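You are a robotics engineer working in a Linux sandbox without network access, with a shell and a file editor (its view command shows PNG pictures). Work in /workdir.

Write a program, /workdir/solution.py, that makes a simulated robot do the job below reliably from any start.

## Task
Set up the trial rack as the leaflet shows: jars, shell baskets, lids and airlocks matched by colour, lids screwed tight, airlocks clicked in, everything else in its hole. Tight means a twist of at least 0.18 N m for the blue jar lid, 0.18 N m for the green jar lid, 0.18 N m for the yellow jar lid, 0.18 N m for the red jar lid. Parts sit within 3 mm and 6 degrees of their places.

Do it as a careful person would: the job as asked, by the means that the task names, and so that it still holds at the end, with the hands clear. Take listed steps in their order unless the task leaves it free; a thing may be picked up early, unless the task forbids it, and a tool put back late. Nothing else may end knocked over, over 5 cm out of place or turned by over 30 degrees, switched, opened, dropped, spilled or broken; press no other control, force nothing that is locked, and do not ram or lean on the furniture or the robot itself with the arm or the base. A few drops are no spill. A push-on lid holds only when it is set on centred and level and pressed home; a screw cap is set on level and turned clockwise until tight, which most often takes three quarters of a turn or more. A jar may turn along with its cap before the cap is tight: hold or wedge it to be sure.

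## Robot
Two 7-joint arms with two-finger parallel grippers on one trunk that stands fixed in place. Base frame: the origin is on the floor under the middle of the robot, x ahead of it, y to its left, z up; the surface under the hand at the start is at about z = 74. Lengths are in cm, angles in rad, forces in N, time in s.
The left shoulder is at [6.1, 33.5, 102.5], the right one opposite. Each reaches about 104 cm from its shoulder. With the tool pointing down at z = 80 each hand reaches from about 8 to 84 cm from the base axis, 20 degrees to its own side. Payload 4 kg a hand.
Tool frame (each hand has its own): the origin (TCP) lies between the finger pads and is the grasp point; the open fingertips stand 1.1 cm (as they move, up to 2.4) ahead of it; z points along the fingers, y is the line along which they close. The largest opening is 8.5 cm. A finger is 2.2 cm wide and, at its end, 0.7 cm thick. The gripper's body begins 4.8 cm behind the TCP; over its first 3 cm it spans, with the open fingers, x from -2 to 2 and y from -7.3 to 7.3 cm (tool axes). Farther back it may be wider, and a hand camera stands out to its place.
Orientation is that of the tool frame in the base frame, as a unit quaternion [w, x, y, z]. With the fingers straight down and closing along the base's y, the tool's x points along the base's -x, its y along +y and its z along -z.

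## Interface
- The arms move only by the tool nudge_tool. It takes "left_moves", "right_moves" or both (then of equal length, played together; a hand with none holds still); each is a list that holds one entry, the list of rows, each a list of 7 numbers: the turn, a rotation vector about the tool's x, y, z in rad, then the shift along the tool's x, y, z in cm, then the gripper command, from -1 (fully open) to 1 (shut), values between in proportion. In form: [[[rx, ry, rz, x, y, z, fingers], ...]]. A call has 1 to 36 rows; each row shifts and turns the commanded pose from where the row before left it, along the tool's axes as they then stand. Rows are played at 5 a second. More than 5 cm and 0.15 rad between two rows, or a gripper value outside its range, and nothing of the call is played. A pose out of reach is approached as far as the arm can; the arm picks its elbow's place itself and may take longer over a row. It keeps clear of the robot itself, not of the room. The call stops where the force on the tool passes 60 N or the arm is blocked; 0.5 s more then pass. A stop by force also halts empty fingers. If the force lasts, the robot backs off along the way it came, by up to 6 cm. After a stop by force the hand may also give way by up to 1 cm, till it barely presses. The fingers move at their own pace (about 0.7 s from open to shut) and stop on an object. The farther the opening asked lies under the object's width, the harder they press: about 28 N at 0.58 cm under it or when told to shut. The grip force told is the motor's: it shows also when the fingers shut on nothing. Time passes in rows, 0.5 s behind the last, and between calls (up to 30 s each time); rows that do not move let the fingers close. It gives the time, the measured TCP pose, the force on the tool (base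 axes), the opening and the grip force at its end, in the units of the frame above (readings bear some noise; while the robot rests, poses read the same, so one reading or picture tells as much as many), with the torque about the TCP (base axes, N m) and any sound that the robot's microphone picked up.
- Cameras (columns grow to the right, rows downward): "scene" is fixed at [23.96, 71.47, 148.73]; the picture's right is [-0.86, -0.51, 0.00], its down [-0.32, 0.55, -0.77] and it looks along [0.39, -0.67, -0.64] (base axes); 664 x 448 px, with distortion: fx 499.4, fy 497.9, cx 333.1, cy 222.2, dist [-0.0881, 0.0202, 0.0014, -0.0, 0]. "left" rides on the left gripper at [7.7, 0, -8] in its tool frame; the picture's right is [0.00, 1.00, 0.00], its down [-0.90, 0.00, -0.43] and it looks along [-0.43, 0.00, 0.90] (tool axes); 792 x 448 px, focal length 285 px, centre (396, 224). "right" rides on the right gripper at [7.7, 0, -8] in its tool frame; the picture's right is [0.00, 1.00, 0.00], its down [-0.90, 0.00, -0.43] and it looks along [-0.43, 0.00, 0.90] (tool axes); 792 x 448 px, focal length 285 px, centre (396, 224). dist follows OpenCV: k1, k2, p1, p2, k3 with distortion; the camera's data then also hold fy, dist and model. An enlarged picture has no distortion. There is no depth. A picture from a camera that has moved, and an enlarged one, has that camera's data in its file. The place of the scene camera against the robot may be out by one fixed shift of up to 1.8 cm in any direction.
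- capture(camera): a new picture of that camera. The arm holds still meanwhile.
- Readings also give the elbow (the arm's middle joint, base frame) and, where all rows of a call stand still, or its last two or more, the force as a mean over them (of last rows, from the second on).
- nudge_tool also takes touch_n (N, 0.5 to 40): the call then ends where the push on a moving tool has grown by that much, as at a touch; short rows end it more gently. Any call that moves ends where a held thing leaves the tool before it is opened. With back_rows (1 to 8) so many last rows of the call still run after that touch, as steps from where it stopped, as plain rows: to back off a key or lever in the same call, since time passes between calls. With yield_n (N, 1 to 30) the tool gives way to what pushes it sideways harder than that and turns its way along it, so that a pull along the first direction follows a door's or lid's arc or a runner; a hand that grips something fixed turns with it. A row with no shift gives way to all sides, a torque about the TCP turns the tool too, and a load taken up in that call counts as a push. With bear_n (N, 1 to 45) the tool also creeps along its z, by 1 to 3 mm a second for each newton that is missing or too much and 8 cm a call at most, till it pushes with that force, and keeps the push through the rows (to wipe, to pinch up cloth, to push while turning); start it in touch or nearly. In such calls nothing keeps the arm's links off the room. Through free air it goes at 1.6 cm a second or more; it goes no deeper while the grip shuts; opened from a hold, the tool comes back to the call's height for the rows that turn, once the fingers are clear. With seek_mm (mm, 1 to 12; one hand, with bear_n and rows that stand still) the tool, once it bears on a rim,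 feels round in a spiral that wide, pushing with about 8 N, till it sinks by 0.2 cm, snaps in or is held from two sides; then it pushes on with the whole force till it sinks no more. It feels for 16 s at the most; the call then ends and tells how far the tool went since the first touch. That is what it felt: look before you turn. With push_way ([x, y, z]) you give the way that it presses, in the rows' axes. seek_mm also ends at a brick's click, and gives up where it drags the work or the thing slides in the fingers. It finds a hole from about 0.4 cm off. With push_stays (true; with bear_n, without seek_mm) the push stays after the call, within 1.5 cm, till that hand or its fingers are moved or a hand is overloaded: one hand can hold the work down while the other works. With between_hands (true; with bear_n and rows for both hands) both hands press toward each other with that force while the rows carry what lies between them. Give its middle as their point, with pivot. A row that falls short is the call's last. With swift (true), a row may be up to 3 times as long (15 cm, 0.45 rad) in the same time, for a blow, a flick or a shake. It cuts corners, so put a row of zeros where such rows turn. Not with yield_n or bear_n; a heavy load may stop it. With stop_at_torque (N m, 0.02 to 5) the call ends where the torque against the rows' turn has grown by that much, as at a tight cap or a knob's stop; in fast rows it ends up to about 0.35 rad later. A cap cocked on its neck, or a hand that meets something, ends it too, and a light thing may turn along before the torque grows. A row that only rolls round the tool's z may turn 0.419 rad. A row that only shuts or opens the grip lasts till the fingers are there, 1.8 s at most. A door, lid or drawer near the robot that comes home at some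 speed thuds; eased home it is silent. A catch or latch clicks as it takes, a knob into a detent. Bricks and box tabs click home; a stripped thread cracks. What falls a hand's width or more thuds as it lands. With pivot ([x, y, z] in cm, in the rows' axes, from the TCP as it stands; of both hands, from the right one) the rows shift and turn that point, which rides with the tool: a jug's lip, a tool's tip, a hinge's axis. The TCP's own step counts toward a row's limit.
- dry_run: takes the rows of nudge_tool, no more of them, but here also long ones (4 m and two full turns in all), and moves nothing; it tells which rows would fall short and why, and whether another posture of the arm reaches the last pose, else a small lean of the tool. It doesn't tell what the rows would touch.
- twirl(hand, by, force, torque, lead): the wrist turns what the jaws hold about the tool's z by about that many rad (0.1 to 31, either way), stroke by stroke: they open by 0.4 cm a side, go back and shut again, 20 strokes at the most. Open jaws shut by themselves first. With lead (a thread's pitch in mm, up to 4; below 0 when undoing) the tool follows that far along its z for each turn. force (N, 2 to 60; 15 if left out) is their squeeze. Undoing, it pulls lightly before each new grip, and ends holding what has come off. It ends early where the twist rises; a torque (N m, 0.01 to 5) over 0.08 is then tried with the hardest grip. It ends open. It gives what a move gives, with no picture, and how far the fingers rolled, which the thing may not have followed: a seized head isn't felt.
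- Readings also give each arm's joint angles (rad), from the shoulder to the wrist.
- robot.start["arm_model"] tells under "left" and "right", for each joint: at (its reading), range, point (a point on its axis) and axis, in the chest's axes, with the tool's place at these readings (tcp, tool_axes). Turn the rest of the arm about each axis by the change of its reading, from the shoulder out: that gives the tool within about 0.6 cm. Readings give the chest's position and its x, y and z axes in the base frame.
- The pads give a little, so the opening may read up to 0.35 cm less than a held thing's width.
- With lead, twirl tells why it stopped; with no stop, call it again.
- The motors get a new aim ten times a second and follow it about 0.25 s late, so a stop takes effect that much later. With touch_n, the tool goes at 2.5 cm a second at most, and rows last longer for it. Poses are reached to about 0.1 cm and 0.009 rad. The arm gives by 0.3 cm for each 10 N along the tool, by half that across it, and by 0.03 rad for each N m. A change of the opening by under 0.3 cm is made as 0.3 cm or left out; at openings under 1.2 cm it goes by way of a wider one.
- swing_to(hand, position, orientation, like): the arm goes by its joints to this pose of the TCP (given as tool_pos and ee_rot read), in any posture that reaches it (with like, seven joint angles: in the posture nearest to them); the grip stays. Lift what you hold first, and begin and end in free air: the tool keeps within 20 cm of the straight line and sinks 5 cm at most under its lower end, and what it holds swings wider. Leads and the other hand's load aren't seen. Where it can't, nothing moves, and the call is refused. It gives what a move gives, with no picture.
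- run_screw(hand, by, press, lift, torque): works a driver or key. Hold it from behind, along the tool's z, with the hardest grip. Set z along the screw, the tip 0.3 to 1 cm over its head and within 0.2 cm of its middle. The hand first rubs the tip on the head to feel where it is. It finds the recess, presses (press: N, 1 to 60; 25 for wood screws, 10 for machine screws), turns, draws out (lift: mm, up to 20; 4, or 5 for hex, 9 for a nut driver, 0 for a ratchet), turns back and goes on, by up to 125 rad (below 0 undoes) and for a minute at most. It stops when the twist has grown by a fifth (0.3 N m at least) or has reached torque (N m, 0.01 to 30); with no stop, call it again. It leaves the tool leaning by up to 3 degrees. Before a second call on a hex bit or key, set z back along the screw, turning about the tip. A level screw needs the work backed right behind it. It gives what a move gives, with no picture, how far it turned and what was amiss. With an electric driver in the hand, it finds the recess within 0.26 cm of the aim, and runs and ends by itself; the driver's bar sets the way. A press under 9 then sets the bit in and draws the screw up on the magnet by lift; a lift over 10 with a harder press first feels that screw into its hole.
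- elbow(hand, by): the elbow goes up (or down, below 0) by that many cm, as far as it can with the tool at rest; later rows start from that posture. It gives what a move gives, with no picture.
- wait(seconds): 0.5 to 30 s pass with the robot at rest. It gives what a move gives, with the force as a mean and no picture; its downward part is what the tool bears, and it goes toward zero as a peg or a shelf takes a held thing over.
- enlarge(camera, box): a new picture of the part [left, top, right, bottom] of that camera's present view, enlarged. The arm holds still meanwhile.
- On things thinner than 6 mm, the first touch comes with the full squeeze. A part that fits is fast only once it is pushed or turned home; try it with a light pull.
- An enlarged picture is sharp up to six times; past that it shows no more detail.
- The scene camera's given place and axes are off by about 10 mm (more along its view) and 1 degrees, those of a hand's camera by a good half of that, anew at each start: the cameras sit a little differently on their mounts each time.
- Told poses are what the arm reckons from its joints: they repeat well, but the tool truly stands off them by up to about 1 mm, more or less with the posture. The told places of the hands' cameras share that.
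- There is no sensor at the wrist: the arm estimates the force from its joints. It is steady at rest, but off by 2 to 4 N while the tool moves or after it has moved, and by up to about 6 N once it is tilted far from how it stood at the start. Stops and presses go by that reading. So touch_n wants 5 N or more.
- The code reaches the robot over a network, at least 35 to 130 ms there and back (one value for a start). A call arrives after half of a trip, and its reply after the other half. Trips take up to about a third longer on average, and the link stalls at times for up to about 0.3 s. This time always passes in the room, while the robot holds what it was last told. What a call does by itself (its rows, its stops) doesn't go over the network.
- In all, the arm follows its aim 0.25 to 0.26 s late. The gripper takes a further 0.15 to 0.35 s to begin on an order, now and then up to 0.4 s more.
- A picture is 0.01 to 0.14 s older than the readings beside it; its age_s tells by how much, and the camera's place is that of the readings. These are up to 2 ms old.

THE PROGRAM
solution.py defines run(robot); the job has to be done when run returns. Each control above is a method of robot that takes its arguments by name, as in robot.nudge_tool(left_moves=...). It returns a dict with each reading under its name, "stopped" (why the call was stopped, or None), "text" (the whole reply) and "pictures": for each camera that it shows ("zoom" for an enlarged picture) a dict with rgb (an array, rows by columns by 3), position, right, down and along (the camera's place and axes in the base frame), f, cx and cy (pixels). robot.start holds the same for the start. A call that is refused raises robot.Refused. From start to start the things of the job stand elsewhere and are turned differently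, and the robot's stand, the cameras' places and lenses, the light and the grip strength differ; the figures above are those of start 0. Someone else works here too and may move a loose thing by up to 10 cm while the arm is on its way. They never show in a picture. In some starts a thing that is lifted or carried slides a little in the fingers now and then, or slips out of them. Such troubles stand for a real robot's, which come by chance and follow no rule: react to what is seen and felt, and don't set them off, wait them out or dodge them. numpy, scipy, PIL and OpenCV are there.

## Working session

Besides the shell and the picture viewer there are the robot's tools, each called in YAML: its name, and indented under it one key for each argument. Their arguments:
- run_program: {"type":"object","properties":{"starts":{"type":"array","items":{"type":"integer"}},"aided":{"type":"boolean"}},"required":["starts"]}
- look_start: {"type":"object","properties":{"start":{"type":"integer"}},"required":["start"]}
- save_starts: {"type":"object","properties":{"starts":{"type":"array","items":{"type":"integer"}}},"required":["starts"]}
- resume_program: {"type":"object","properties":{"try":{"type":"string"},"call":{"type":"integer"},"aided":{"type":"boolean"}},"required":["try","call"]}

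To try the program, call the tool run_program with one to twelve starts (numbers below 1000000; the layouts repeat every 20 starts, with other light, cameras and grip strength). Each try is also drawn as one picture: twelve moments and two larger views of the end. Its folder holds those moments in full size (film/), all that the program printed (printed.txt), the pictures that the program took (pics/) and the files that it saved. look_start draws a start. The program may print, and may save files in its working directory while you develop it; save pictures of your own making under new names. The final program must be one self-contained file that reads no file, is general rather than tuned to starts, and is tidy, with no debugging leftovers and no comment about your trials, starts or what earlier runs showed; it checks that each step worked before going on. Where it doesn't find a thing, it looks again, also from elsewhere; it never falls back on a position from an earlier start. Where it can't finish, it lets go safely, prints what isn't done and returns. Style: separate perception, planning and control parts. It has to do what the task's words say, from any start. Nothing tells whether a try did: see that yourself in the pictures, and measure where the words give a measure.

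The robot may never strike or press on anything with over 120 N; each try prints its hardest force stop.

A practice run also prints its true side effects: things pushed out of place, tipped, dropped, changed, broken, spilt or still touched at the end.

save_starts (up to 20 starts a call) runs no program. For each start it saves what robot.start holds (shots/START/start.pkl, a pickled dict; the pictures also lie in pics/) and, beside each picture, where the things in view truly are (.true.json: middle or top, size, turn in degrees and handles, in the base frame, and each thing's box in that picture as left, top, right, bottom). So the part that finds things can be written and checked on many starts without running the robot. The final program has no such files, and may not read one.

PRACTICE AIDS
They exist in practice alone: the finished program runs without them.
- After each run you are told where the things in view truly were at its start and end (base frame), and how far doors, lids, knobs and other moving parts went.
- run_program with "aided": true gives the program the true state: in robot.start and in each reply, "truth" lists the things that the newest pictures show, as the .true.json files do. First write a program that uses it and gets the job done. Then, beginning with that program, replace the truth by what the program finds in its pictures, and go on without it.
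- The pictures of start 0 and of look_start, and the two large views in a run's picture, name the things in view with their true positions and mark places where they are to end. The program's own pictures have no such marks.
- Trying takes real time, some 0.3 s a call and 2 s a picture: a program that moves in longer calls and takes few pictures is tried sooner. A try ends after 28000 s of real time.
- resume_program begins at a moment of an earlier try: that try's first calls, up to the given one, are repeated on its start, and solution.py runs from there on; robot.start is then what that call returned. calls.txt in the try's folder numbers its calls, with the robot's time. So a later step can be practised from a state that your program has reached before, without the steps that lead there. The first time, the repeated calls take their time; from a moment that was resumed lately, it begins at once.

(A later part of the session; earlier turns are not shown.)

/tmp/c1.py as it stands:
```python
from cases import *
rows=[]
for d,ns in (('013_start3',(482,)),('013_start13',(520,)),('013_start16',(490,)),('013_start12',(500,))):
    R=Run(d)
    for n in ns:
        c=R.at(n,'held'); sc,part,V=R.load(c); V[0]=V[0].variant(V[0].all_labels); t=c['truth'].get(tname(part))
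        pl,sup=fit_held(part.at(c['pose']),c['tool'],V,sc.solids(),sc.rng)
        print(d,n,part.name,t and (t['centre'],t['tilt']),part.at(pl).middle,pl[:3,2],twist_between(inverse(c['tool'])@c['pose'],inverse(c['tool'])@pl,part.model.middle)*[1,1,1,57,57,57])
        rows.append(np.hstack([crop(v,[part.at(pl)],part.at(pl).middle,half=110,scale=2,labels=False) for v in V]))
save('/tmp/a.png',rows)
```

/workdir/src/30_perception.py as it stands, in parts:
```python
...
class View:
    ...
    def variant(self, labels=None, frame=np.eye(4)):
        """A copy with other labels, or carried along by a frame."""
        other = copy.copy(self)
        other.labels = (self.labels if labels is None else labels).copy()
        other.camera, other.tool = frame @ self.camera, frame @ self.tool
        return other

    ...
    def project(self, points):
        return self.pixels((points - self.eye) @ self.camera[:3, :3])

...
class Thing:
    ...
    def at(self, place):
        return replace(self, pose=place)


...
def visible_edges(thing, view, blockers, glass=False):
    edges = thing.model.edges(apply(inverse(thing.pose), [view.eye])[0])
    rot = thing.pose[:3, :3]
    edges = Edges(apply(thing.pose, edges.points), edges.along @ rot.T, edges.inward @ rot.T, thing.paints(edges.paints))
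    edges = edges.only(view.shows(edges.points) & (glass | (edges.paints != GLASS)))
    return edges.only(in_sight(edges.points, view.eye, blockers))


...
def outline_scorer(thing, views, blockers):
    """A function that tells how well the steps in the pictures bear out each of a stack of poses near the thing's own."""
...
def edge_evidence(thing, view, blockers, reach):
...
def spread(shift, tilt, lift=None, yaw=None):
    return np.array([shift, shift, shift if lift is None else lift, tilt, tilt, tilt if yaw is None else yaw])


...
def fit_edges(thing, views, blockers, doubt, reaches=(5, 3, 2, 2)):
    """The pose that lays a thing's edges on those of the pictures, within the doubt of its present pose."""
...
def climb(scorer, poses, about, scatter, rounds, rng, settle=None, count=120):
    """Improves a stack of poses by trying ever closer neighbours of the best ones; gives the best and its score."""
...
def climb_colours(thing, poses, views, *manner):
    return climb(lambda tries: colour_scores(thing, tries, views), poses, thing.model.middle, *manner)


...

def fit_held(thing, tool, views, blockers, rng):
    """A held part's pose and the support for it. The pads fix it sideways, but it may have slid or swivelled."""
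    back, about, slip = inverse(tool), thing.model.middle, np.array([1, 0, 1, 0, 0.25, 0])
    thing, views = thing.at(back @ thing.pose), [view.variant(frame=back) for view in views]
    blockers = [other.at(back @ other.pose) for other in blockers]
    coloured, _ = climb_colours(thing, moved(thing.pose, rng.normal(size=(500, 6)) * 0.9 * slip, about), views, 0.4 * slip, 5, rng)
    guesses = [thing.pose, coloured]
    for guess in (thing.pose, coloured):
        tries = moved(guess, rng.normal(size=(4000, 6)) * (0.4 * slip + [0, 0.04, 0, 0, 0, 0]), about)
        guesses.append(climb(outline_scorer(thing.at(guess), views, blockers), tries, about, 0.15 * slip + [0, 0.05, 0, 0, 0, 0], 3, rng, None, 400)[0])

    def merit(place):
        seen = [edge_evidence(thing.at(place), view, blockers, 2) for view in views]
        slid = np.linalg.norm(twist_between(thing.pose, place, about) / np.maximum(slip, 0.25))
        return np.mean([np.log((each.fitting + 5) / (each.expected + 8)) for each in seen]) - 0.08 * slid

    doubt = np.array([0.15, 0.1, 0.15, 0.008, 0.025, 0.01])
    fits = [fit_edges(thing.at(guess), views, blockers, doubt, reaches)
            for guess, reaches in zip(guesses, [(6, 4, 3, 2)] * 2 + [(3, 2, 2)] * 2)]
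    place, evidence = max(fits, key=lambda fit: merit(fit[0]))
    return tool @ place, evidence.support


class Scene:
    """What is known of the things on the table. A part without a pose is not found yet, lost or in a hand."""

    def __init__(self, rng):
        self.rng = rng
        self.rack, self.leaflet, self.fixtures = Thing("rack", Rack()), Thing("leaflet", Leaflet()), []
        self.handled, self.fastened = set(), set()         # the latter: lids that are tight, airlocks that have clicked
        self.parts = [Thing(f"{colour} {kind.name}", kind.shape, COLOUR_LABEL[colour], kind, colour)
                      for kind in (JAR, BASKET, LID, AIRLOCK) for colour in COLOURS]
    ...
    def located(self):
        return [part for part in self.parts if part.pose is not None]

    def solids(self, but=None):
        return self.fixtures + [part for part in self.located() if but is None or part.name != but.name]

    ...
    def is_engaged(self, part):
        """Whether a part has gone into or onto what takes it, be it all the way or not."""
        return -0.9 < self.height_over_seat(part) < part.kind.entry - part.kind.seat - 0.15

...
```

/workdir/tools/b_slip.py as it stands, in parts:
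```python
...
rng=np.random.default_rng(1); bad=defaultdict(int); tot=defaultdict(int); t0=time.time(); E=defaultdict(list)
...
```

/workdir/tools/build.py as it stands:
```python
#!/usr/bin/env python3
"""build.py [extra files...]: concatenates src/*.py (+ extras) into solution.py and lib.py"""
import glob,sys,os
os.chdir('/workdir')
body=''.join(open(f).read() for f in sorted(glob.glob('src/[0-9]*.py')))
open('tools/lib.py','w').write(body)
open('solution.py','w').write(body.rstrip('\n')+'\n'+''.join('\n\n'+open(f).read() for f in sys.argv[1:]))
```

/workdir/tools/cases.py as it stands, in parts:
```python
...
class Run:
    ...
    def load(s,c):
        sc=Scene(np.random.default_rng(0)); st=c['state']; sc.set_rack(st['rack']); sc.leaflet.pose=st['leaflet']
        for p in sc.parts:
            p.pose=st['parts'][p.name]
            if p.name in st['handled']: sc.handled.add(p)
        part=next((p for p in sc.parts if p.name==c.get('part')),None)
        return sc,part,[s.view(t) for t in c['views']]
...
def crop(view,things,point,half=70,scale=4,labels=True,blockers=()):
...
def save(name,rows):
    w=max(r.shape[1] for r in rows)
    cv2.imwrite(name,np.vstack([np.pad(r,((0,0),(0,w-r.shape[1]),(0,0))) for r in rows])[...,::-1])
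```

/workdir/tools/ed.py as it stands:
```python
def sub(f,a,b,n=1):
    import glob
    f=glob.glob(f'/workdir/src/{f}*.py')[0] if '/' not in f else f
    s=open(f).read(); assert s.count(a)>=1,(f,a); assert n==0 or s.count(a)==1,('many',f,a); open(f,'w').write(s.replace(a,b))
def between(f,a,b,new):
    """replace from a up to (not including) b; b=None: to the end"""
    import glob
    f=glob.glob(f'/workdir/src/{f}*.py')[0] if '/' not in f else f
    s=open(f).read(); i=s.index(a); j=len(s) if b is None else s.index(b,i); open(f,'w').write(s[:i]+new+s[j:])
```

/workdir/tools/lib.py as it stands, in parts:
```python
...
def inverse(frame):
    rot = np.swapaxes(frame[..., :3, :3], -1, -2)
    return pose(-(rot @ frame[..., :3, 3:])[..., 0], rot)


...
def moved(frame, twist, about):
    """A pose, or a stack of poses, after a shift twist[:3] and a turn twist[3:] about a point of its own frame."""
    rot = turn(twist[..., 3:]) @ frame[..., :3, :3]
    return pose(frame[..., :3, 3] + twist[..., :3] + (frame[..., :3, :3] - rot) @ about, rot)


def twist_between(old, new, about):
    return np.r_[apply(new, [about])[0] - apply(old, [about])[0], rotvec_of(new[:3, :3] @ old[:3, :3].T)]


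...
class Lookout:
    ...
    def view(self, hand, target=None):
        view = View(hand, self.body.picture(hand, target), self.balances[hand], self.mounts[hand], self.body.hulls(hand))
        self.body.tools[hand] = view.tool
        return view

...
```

View /tmp/a.png

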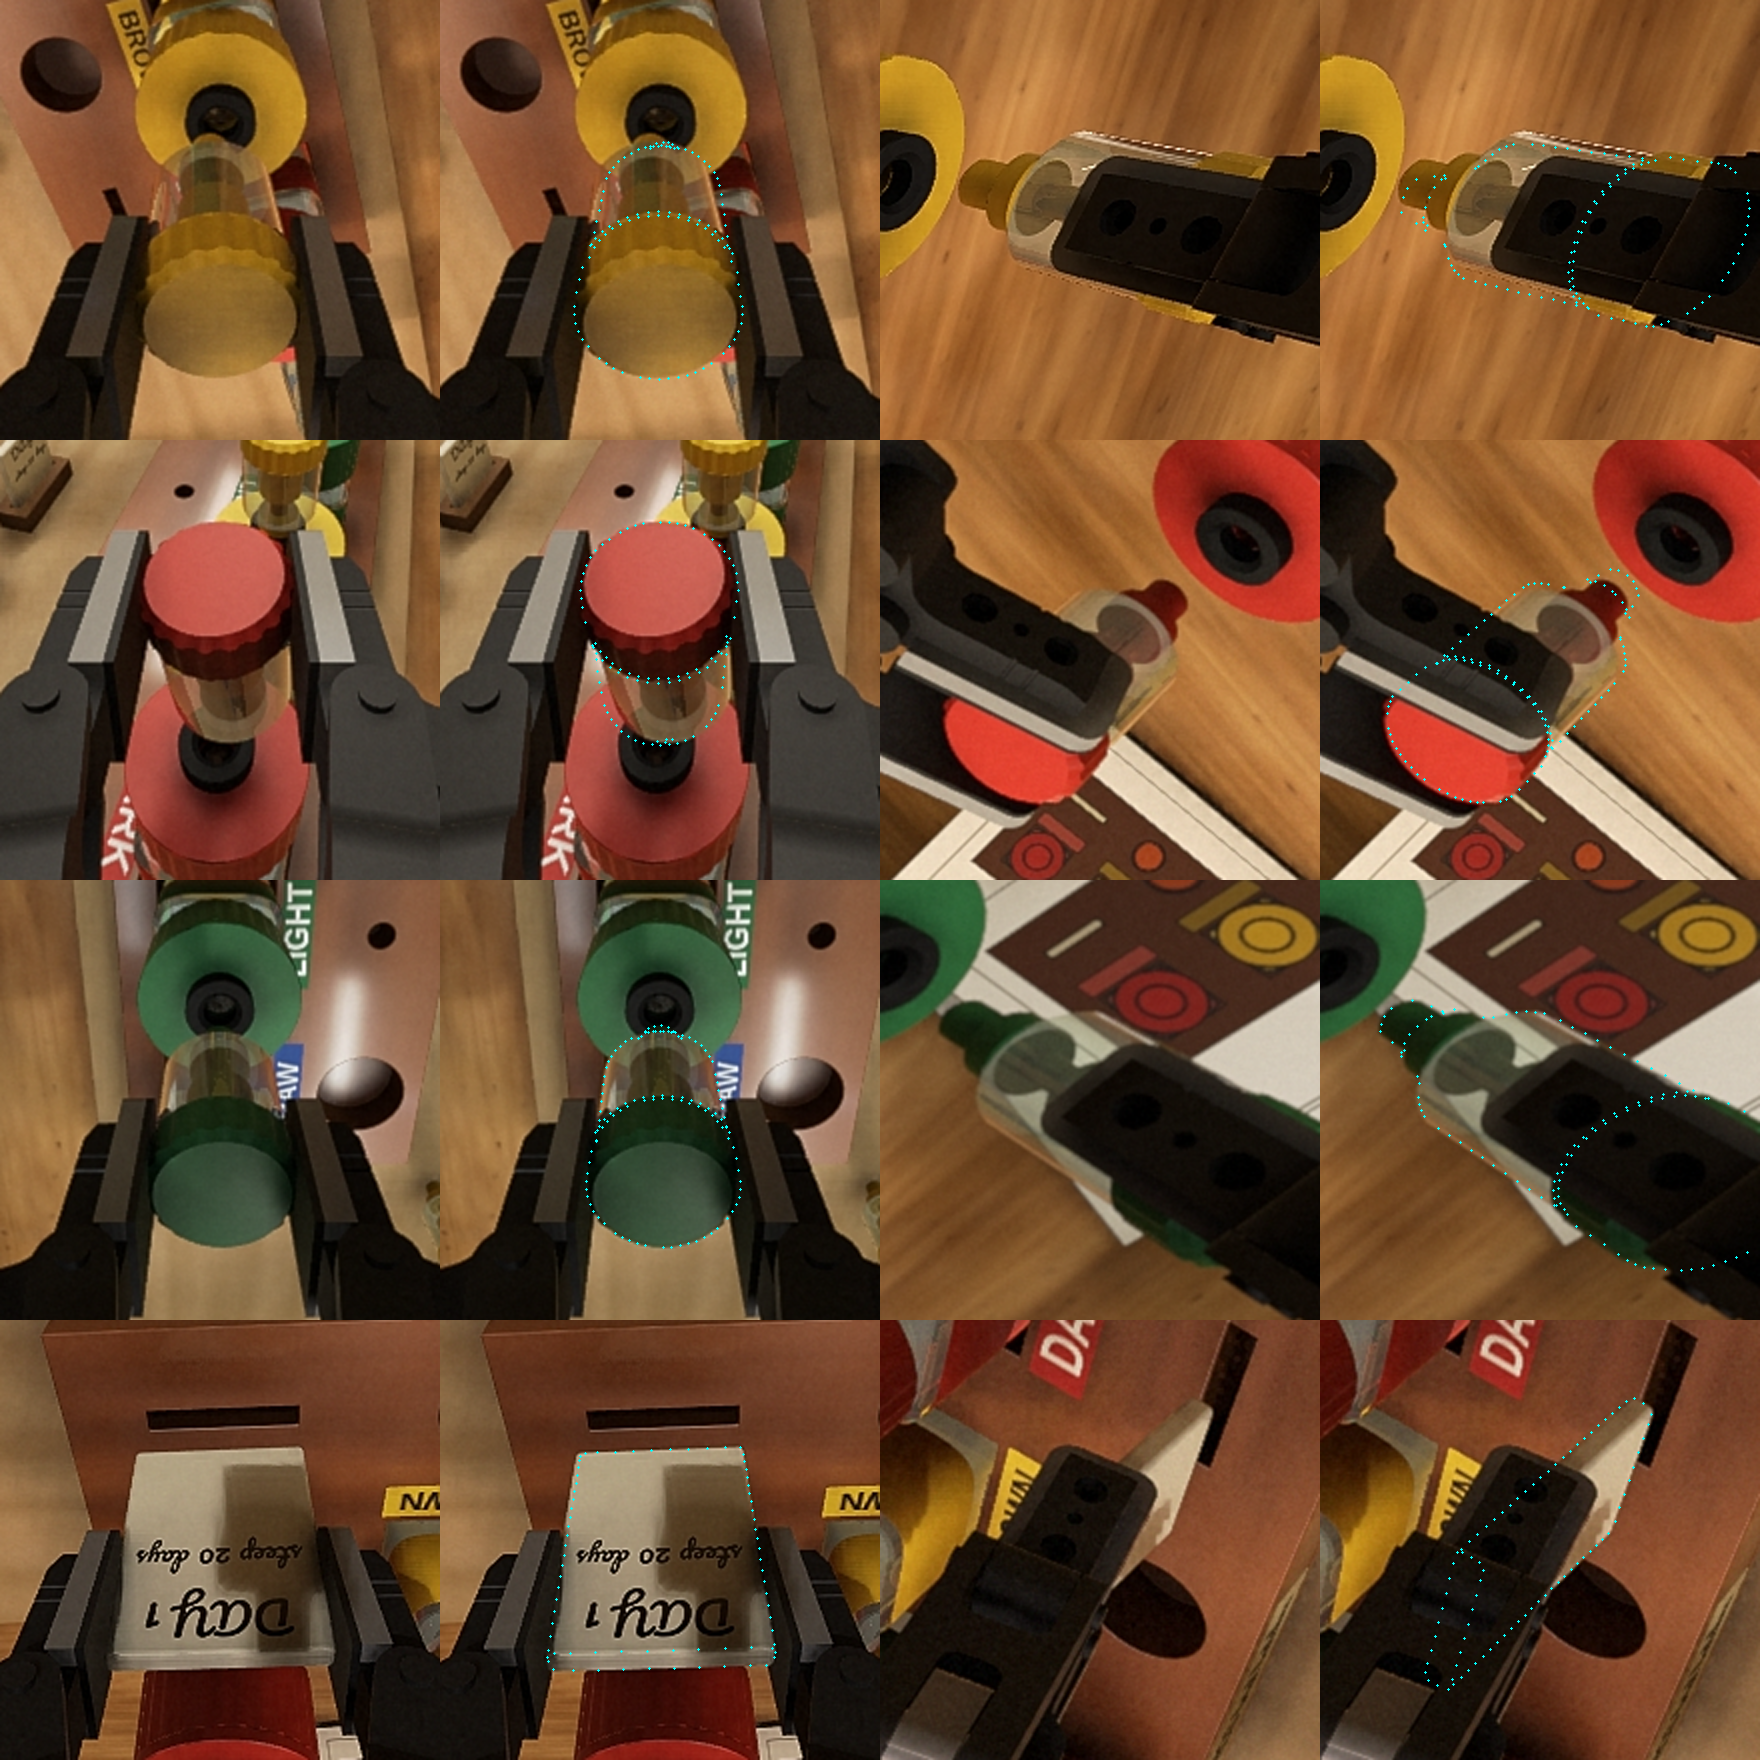

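```bash
cd /workdir; cat > /tmp/e.py <<'EOF'
from ed import *
between('30','def fit_held(','class Scene:','''def fit_held(thing, tool, views, blockers, rng):
    """A held part's pose and the support for it. It may have slid or swivelled between the pads, and have some play."""
    slip, play, back = np.array([1, 0, 1, 0, 0.25, 0]), np.array([0, 0.04, 0, 0.025, 0, 0.025]), inverse(tool)
    thing, views = thing.at(back @ thing.pose), [view.variant(frame=back) for view in views]
    blockers, about = [other.at(back @ other.pose) for other in blockers], thing.model.middle
    coloured, _ = climb_colours(thing, moved(thing.pose, rng.normal(size=(500, 6)) * 0.9 * slip, about), views, 0.4 * slip, 5, rng)
    fits = []
    for guess in (thing.pose, coloured):
        tries = moved(guess, rng.normal(size=(4000, 6)) * (0.4 * slip + play) * rng.uniform(0.3, 1.2, (4000, 1)), about)
        outlined, _ = climb(outline_scorer(thing.at(guess), views, blockers), tries, about, 0.2 * slip + 1.5 * play, 4, rng, None, 500)
        fits += [fit_edges(thing.at(guess), views, blockers, 0.12 * slip + 0.4 * play + spread(0.05, 0), (6, 4, 3, 2)),
                 fit_edges(thing.at(outlined), views, blockers, 0.12 * slip + 0.6 * play + spread(0.05, 0), (3, 2, 2))]

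    def merit(place):
        seen = [edge_evidence(thing.at(place), view, blockers, 2) for view in views]
        slid = np.linalg.norm(twist_between(thing.pose, place, about) / np.maximum(slip, 0.15))
        return np.mean([np.log((each.fitting + 5) / (each.expected + 8)) for each in seen]) - 0.08 * slid

    place, evidence = max(fits, key=lambda fit: merit(fit[0]))
    return tool @ place, evidence.support


''')
EOF
tools/py /tmp/e.py; python3 tools/build.py; tools/py /tmp/c1.py;(tools/py tools/b_slip.py 013_start1 013_start3 013_start7 > /tmp/o1 &  tools/py tools/b_slip.py 013_start12 013_start13 013_start16 > /tmp/o2; wait); cat /tmp/o1 /tmp/o2
```

```text
013_start3 482 yellow airlock None [61.99 -3.97 91.55] [ 0.03 -0.03  1.  ] [ 0.27 -0.12 -0.02  2.55  1.05 -0.17]
013_start13 520 red airlock None [57.28 -7.99 91.29] [ 0. -0.  1.] [-0.19 -0.01 -0.19  0.88  0.14 -0.26]
013_start16 490 green airlock ([52.1, -5.7, 91.3], 0) [52.2  -5.64 91.29] [-0.03  0.01  1.  ] [ 0.14 -0.05  0.09  1.62  0.9  -0.31]
013_start12 500 marker ([49.3, -2.5, 83.3], 3) [49.26 -2.5  83.38] [0.05 0.01 1.  ] [ 0.19 -0.   -0.45  0.53  2.52  0.16]
TRUTH 013_start1 366 yellow jar [ 0.1   0.18 -0.11 -0.66  0.85]
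TRUTH 013_start1 403 yellow basket [ 0.05 -0.03  0.04  0.53  0.64]
TRUTH 013_start1 521 green airlock [0.04 0.06 0.03 1.66 0.7 ]
  SLIP 013_start3 365 red basket [ 0.56 -0.   -0.33  0.   -0.13  0.  ] -> [-0.14  0.08  0.02  0.64  1.14 -0.56] 0.73 0.70
  SLIP 013_start3 482 yellow airlock [ 0.3  -0.   -0.47  0.   -0.16 -0.  ] -> [-0.17  0.03  0.05  0.24  1.85 -0.32] 0.78 0.71
  SLIP 013_start7 219 green basket [-0.08  0.   -0.55 -0.   -0.16 -0.  ] -> [ 0.13  0.05 -0.01  0.26 -1.12 -0.61] 0.89 0.89
  SLIP 013_start7 253 red basket [ 0.39 -0.   -0.65  0.    0.09 -0.  ] -> [-0.04 -0.22 -0.04 -1.64  0.35  1.12] 0.83 0.92
  SLIP 013_start7 458 blue airlock [ 0.17  0.   -0.24  0.   -0.15 -0.  ] -> [-0.1   0.26  0.21  4.2   2.5  -2.29] 0.78 0.58
  SLIP 013_start7 544 green airlock [-0.27  0.    0.09 -0.   -0.03  0.  ] -> [ 0.18  0.14 -0.13  1.52 -2.31 -0.98] 0.77 0.76
{'jar': (0, 11), 'basket': (3, 10), 'lid': (0, 10), 'airlock': (3, 9), 'funnel': (0, 3), 'bottle': (0, 3), 'marker': (0, 8), 'cup': (0, 3)} 89.81459403038025
jar 11 mean [0.03 0.03 0.02 0.05 0.91] std [0.04 0.08 0.05 0.58 0.04]
basket 10 mean [0.03 0.01 0.02 0.09 0.77] std [0.04 0.05 0.05 0.38 0.07]
lid 4 mean [ 0.03 -0.   -0.03  0.02  0.82] std [0.05 0.03 0.04 0.59 0.02]
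airlock 4 mean [0.   0.02 0.02 0.2  0.75] std [0.05 0.05 0.03 0.94 0.03]
funnel 3 mean [-0.    0.06 -0.03  0.24  0.86] std [0.04 0.01 0.02 0.33 0.01]
bottle 3 mean [-0.02  0.04  0.02  0.36  0.81] std [0.01 0.02 0.02 0.04 0.03]
marker 8 mean [0.02 0.01 0.04 0.38 0.92] std [0.02 0.03 0.05 0.48 0.02]
cup 3 mean [-0.04  0.01  0.02  0.38  0.8 ] std [0.04 0.05 0.04 0.34 0.02]
  SLIP 013_start12 171 red basket [ 0.11 -0.    0.54  0.    0.    0.  ] -> [-0.13  0.02 -0.03  0.24  1.12 -0.03] 0.83 0.85
  SLIP 013_start12 323 yellow airlock [ 0.4  -0.    0.52 -0.   -0.04 -0.  ] -> [ 0.05 -0.22 -0.6   2.52  0.6  -0.02] 0.63 0.55
TRUTH 013_start12 457 bottle [-0.15  0.06  0.11  0.42  0.82]
TRUTH 013_start13 123 green jar [0.17 0.03 0.06 0.29 0.92]
TRUTH 013_start13 362 green basket [ 0.16 -0.06  0.03  0.59  0.86]
TRUTH 013_start13 687 marker [ 0.18 -0.04  0.    1.02  0.87]
TRUTH 013_start13 692 marker [ 0.16 -0.05  0.03 -0.23  0.88]
TRUTH 013_start13 695 marker [ 0.2   0.02 -0.05 -0.13  0.84]
TRUTH 013_start16 490 green airlock [ 0.1   0.06 -0.01  1.86  0.62]
TRUTH 013_start16 565 bottle [0.08 0.05 0.1  0.18 0.64]
{'jar': (0, 12), 'basket': (1, 10), 'lid': (0, 11), 'airlock': (1, 10), 'funnel': (0, 3), 'bottle': (0, 3), 'marker': (0, 13), 'cup': (0, 3)} 100.22896313667297
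jar 11 mean [0.03 0.03 0.04 0.16 0.92] std [0.09 0.05 0.04 0.36 0.02]
basket 10 mean [0.05 0.02 0.04 0.38 0.86] std [0.07 0.05 0.05 0.57 0.03]
lid 4 mean [ 0.04  0.05 -0.02  0.19  0.76] std [0.06 0.04 0.03 0.53 0.05]
airlock 4 mean [0.01 0.04 0.02 0.74 0.77] std [0.09 0.07 0.04 0.8  0.09]
funnel 3 mean [ 0.    0.07 -0.01 -0.14  0.86] std [0.1  0.01 0.03 0.22 0.03]
bottle 3 mean [0.   0.04 0.06 0.26 0.74] std [0.11 0.02 0.06 0.12 0.08]
marker 13 mean [0.04 0.03 0.04 0.14 0.85] std [0.1  0.05 0.04 0.41 0.05]
cup 3 mean [0.01 0.04 0.02 0.63 0.84] std [0.09 0.04 0.05 0.35 0.03]
```

View /tmp/a.png

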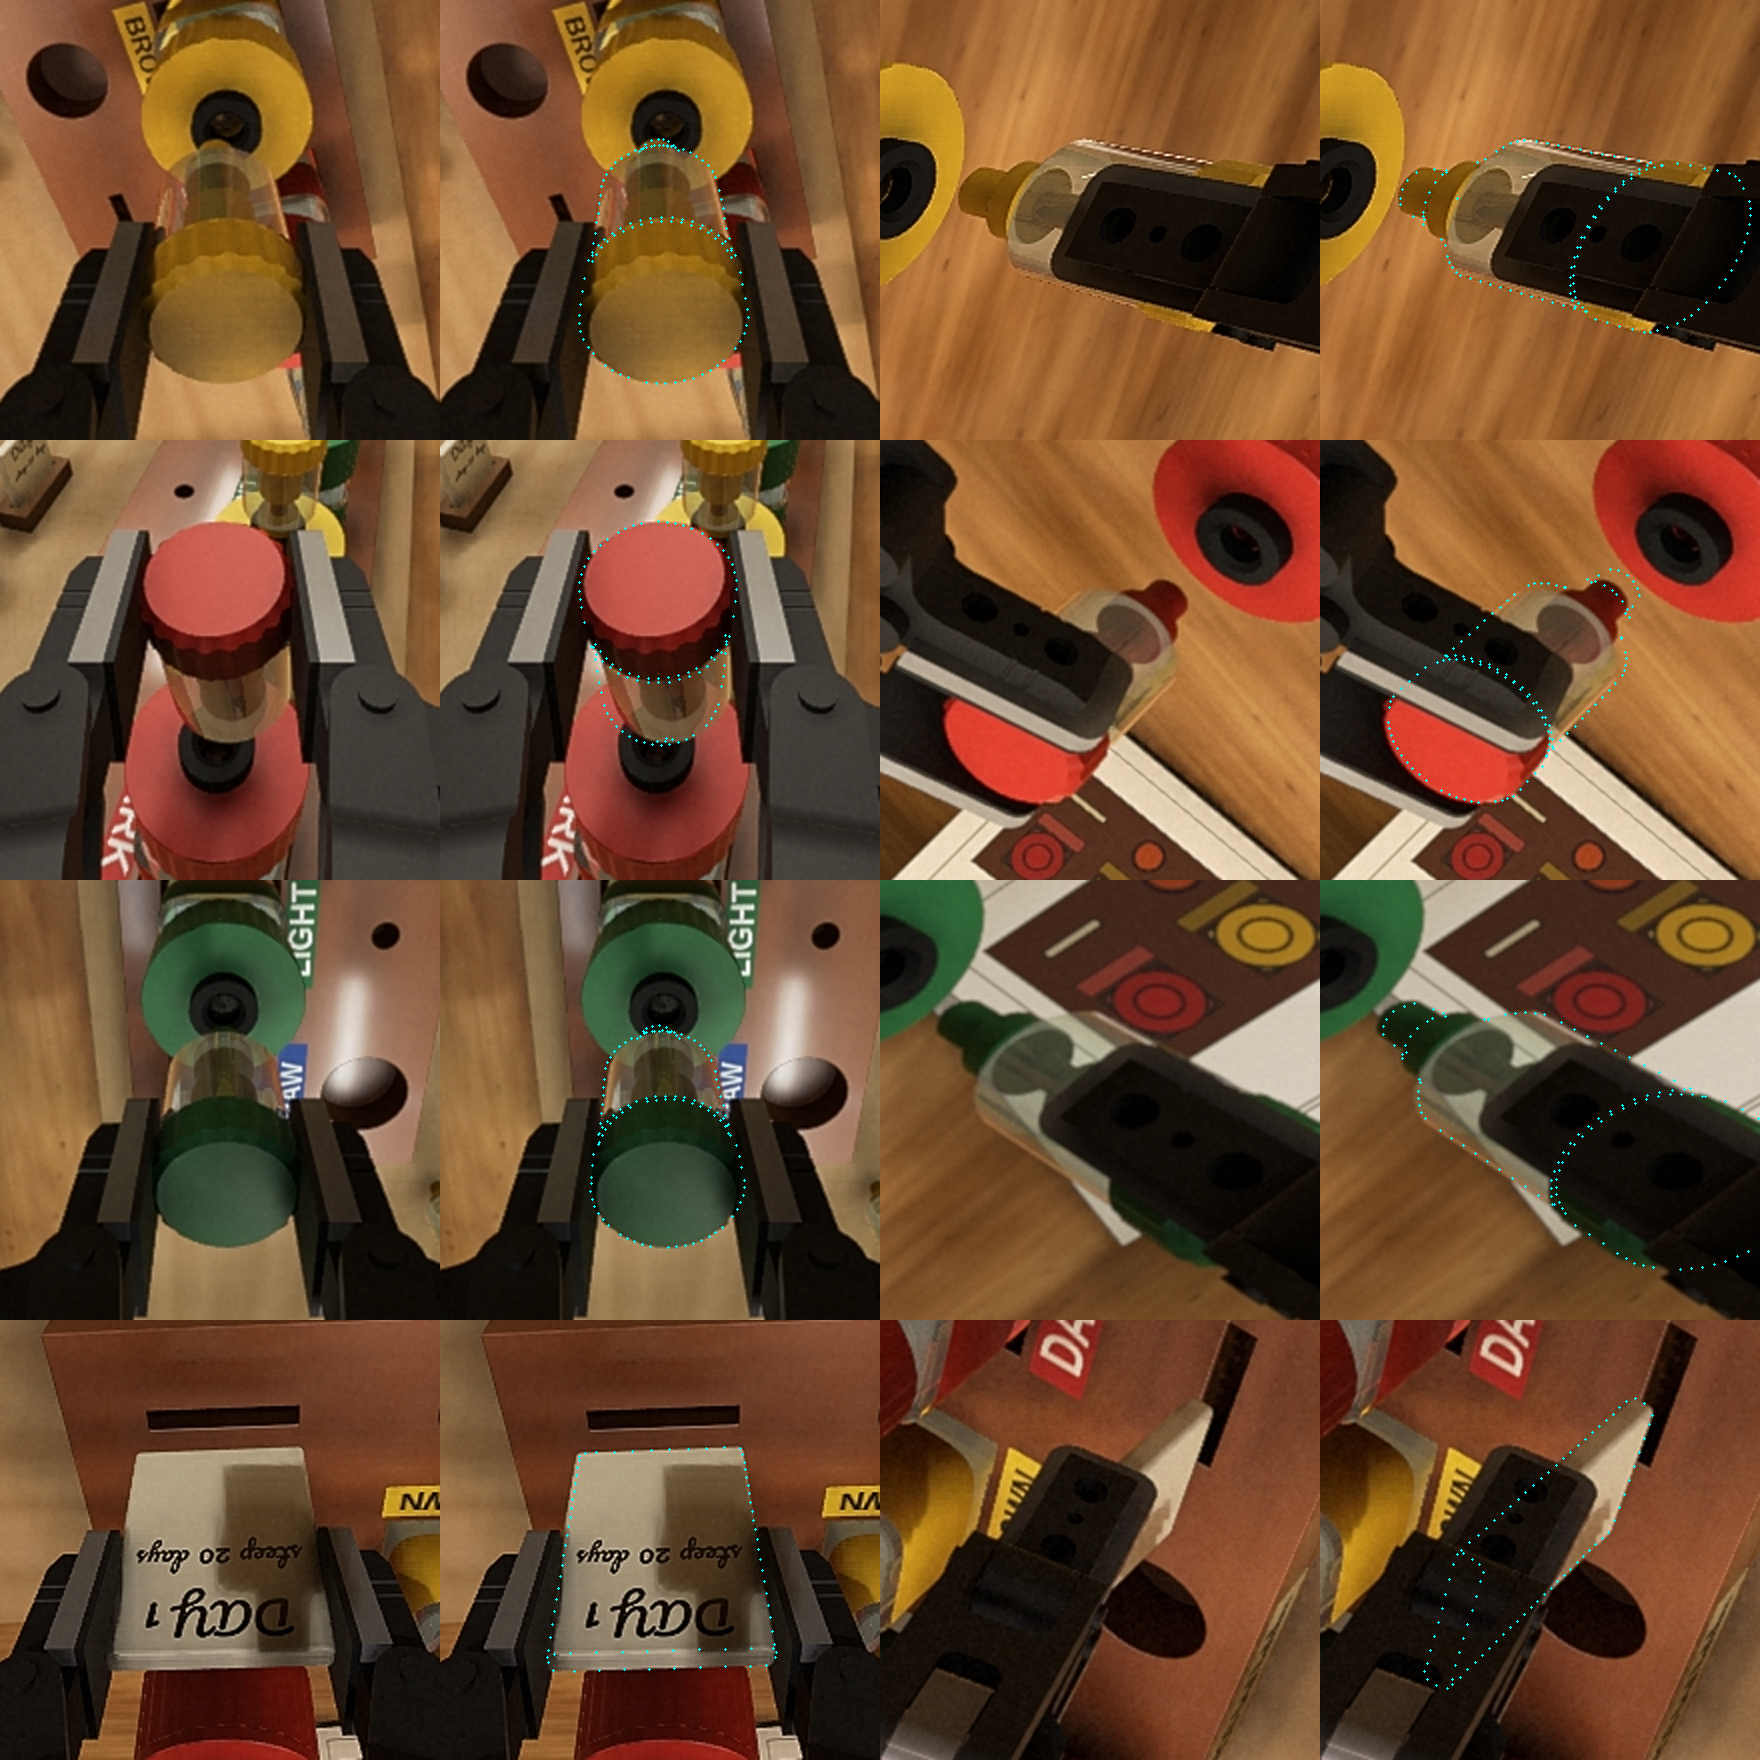

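```bash
cd /workdir; grep -E "^\[5(1[0-9]|2[0-9]) " runs/013_start13/dev.txt | cut -c1-230; cat > /tmp/c2.py <<'EOF'
from cases import *
rows=[]
for d,n in (('013_start3',482),('013_start13',520)):
    R=Run(d)
    c=R.at(n,'held'); sc,part,V=R.load(c); V[0]=V[0].variant(V[0].all_labels)
    pl,sup=fit_held(part.at(c['pose']),c['tool'],V,sc.solids(),sc.rng)
    v=V[1]; im=cv2.resize(v.rgb,None,fx=2,fy=2,interpolation=cv2.INTER_CUBIC)
    for th in [part.at(pl),sc.rack,sc.leaflet]+[p for p in sc.located() if sc.is_engaged(p)]:
        e=visible_edges(th,v,[p for p in sc.located() if p is not th])
        for p in v.project(e.points): cv2.circle(im,tuple(((p+0.5)*2).round().astype(int).tolist()),1,(0,255,255),-1)
    rows.append(im); print(v.eye,c['tool'][:3,3])
save('/tmp/a.png',rows)
EOF
tools/py /tmp/c2.py
```

```text
[511 1235s] MOVE 5.1s ('red airlock [ 43.38 -45.2   75.41] tilt88.9 yaw-70', 'right', 'cost 3.7 tilt 75', 5.2, 4.6, 'seat')
[513 1247s]   refit 1 sup 0.93 n70 share 0.96 [ 0.01  0.17 -0.05 -0.84  0.16 -0.22] red airlock [ 43.4  -45.04  75.36] tilt88.0 yaw-70 over inf
[516 1255s]   took 2.99
[520 1267s]   anchor right [-0.09  0.11 -0.06  0.03 -0.01  0.03]
[520 1267s]   anchor left [ 0.06 -0.18 -0.04 -0.06 -0.03 -0.01]
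[520 1267s]   held 2 sup 0.72 in tool [-0.19  0.12 -0.18 -0.19  0.41 -1.86] red airlock [57.41 -7.95 91.29] tilt1.8 yaw120
[522 1271s]   call nudge_tool right {'touch_n': 6.0} [57.31, -9.01, 91.95] F [-1.2, 2.1, 1.8] T [-0.38, -0.12, -0.06] o 2.99 ['touch']
[522 1271s]   touch gap 0.82
[523 1273s]   call nudge_tool right {'bear_n': 25} [57.44, -9.02, 90.92] F [-1.1, 0.8, 22.9] T [-0.03, 0.11, -0.09] o 2.96 ['heard: snap']
[523 1273s]   bear 25 {} gap -0.21
[527 1276s]   anchor right [-0.04  0.04 -0.04  0.01  0.01  0.09]
[527 1276s]   anchor left [ 0.05 -0.19 -0.04 -0.06 -0.04 -0.02]
[527 1276s]   refit 2 sup 0.90 n78 share 0.97 [-0.03 -0.03 -0.07 -0.95  0.51 -0.  ] red airlock [57.06 -7.79 88.35] tilt1.1 yaw120 over -0.07
[529 1285s] MOVE 1.9s ('green airlock [70.92 48.79 75.44] tilt89.1 yaw-2 truth[70.9 48.8 75.4] tilt88 yaw-90.0', 'left', 'cost 5.1 tilt 105', 5.2, 4.6, 'seat')
[ 34.2    1.18 112.22] [62.01 -4.25 94.78]
[ 29.52 -13.77 112.87] [57.62 -9.2  93.93]
```

View /tmp/a.png

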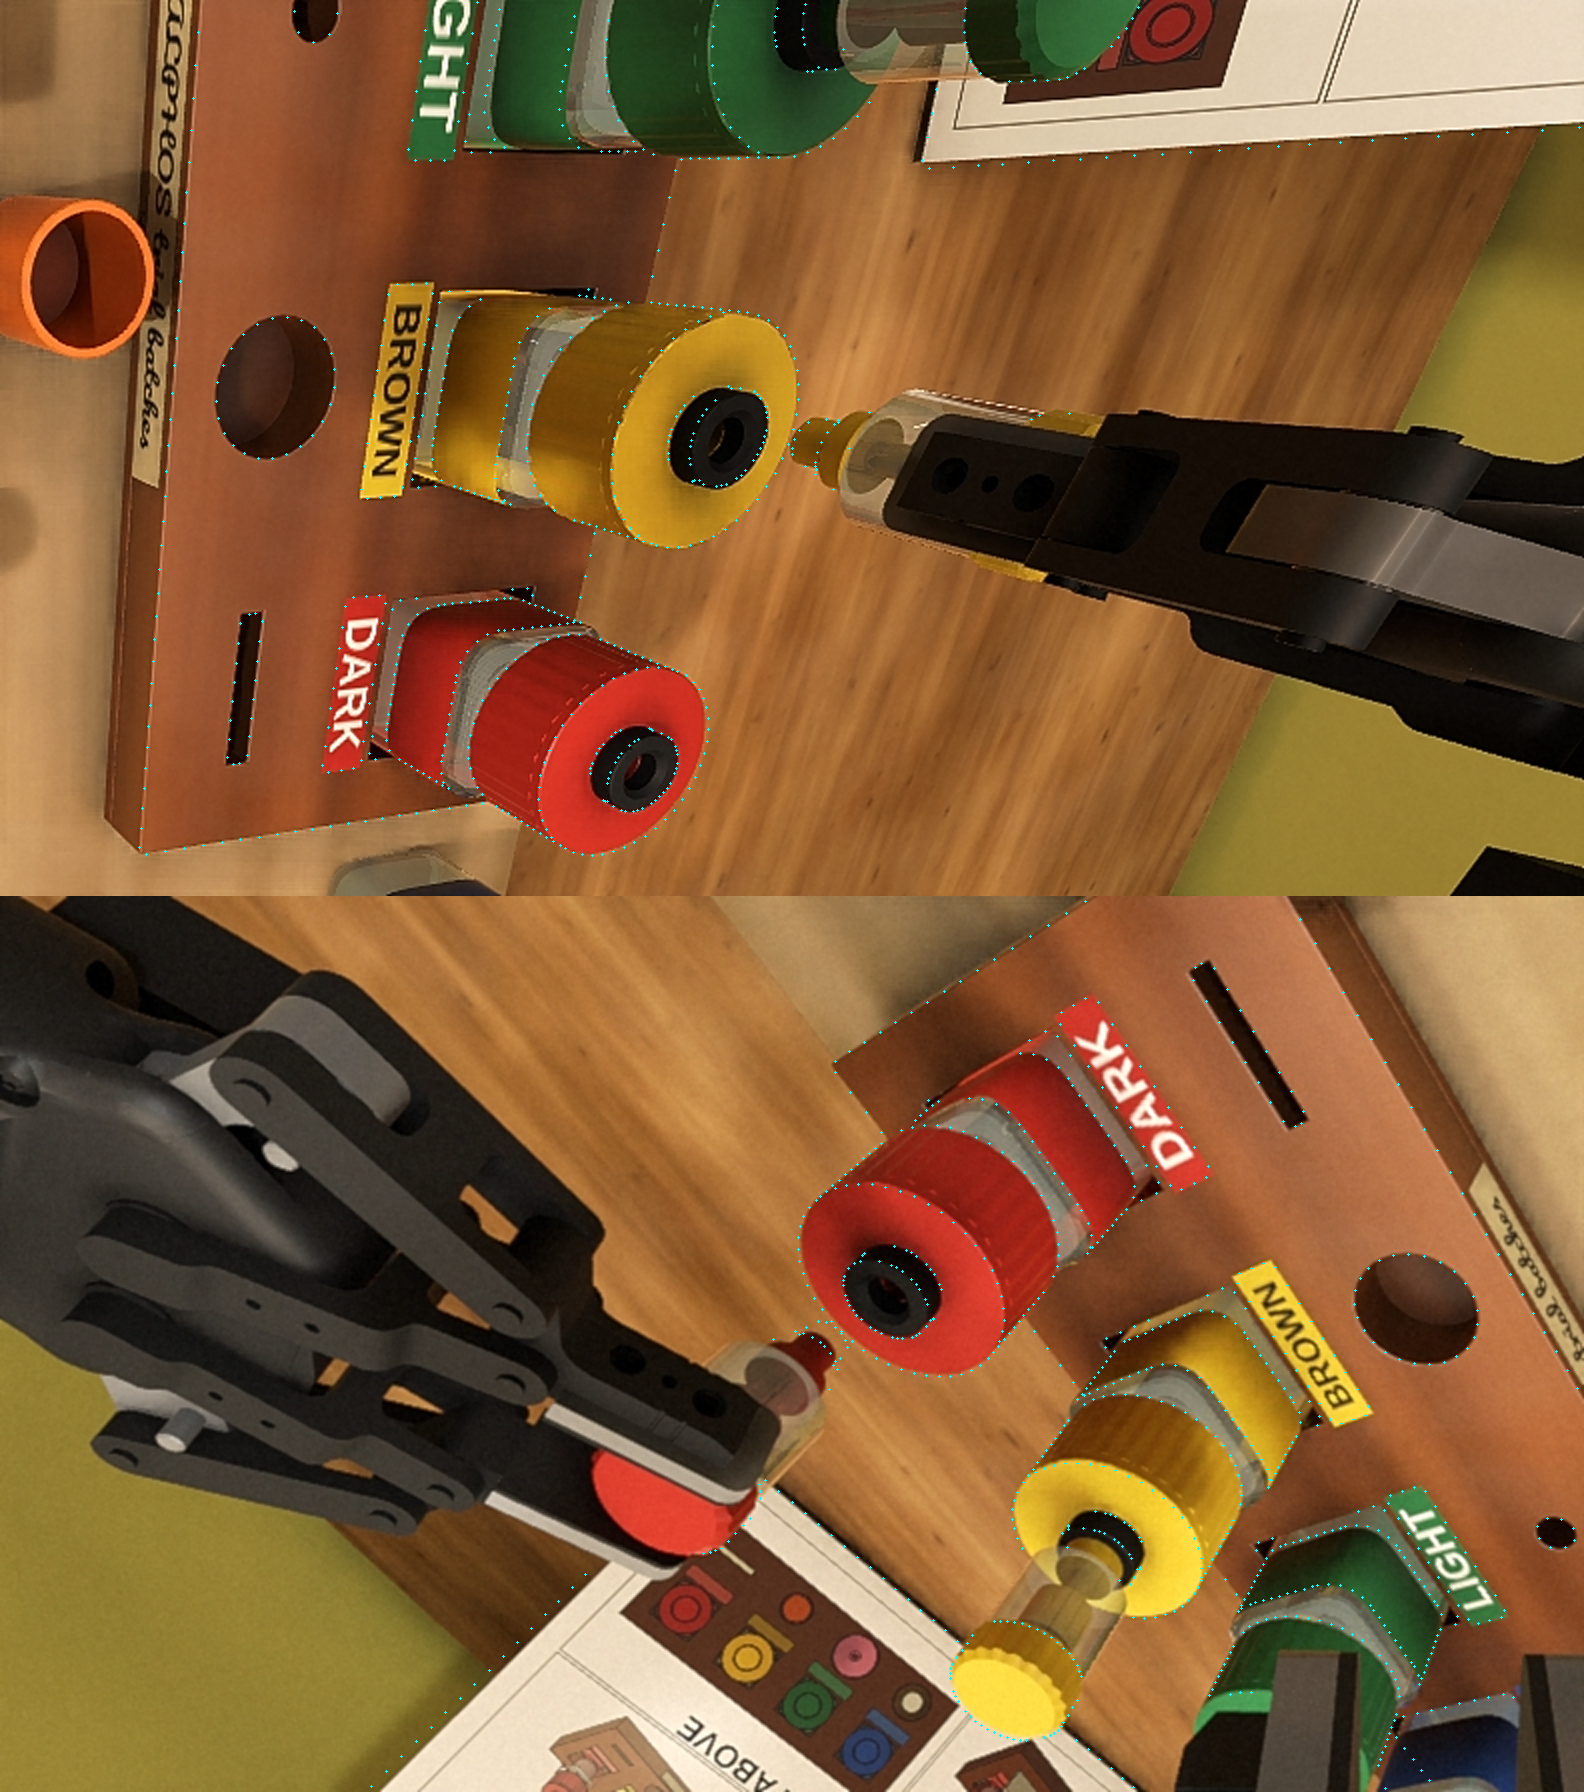

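```bash
cd /workdir; cat > /tmp/c2.py <<'EOF'
from cases import *
rows=[]
R=Run('013_start13'); c=R.at(520,'held'); sc,part,V=R.load(c); V[0]=V[0].variant(V[0].all_labels)
tool=c['tool']; rng=sc.rng; thing=part.at(c['pose']); views=V; blockers=sc.solids()
slip, play, back = np.array([1, 0, 1, 0, 0.25, 0]), np.array([0, 0.04, 0, 0.025, 0, 0.025]), inverse(tool)
thing, views = thing.at(back @ thing.pose), [view.variant(frame=back) for view in views]
blockers, about = [other.at(back @ other.pose) for other in blockers], thing.model.middle
sco=outline_scorer(thing,views,blockers)
for k in range(4):
    guess=thing.pose
    tries = moved(guess, rng.normal(size=(4000, 6)) * (0.4 * slip + play*(1+k//2)) * rng.uniform(0.3, 1.2, (4000, 1)), about)
    outlined, s = climb(sco, tries, about, 0.2 * slip + 1.5 * play, 4, rng, None, 500)
    p,_=fit_edges(thing.at(outlined), views, blockers, 0.12 * slip + 0.6 * play + spread(0.05, 0), (3, 2, 2))
    for place in (outlined,p):
        ev=[edge_evidence(thing.at(place), view, blockers, 2) for view in views]
        print('  ',twist_between(thing.pose,place,thing.model.middle)*[1,1,1,57,57,57],[(int(e.fitting),int(e.expected)) for e in ev],sco(place[None]),[outline_scorer(thing,[v],blockers)(place[None]) for v in views])
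    if k in(0,3): rows.append(np.hstack([crop(v,[thing.at(p)],thing.at(p).middle,half=75,scale=3,labels=True)[:,450:] for v in views]))
save('/tmp/a.png',rows)
EOF
tools/py /tmp/c2.py
```

```text
   [-0.17 -0.01 -0.22 -0.74 -0.04 -0.49] [(36, 53), (19, 30)] [1.35] [array([0.81]), array([0.55])]
   [-0.2  -0.01 -0.18 -0.59  0.13  0.05] [(42, 53), (22, 32)] [1.31] [array([0.8]), array([0.51])]
   [-0.18 -0.   -0.21 -0.39 -0.07 -0.34] [(39, 53), (21, 31)] [1.36] [array([0.81]), array([0.55])]
   [-0.2  -0.   -0.18 -0.25  0.16  0.17] [(44, 53), (22, 31)] [1.3] [array([0.79]), array([0.51])]
   [-0.18  0.01 -0.21  0.66  0.25 -1.12] [(33, 53), (20, 30)] [1.37] [array([0.81]), array([0.55])]
   [-0.19  0.01 -0.19  0.77  0.18 -0.71] [(43, 53), (20, 30)] [1.3] [array([0.78]), array([0.51])]
   [-0.18  0.07 -0.2  -2.1   0.1  -1.73] [(40, 51), (21, 27)] [1.36] [array([0.82]), array([0.53])]
   [-0.2   0.07 -0.17 -1.99  0.22 -1.35] [(46, 51), (18, 29)] [1.31] [array([0.79]), array([0.52])]
```

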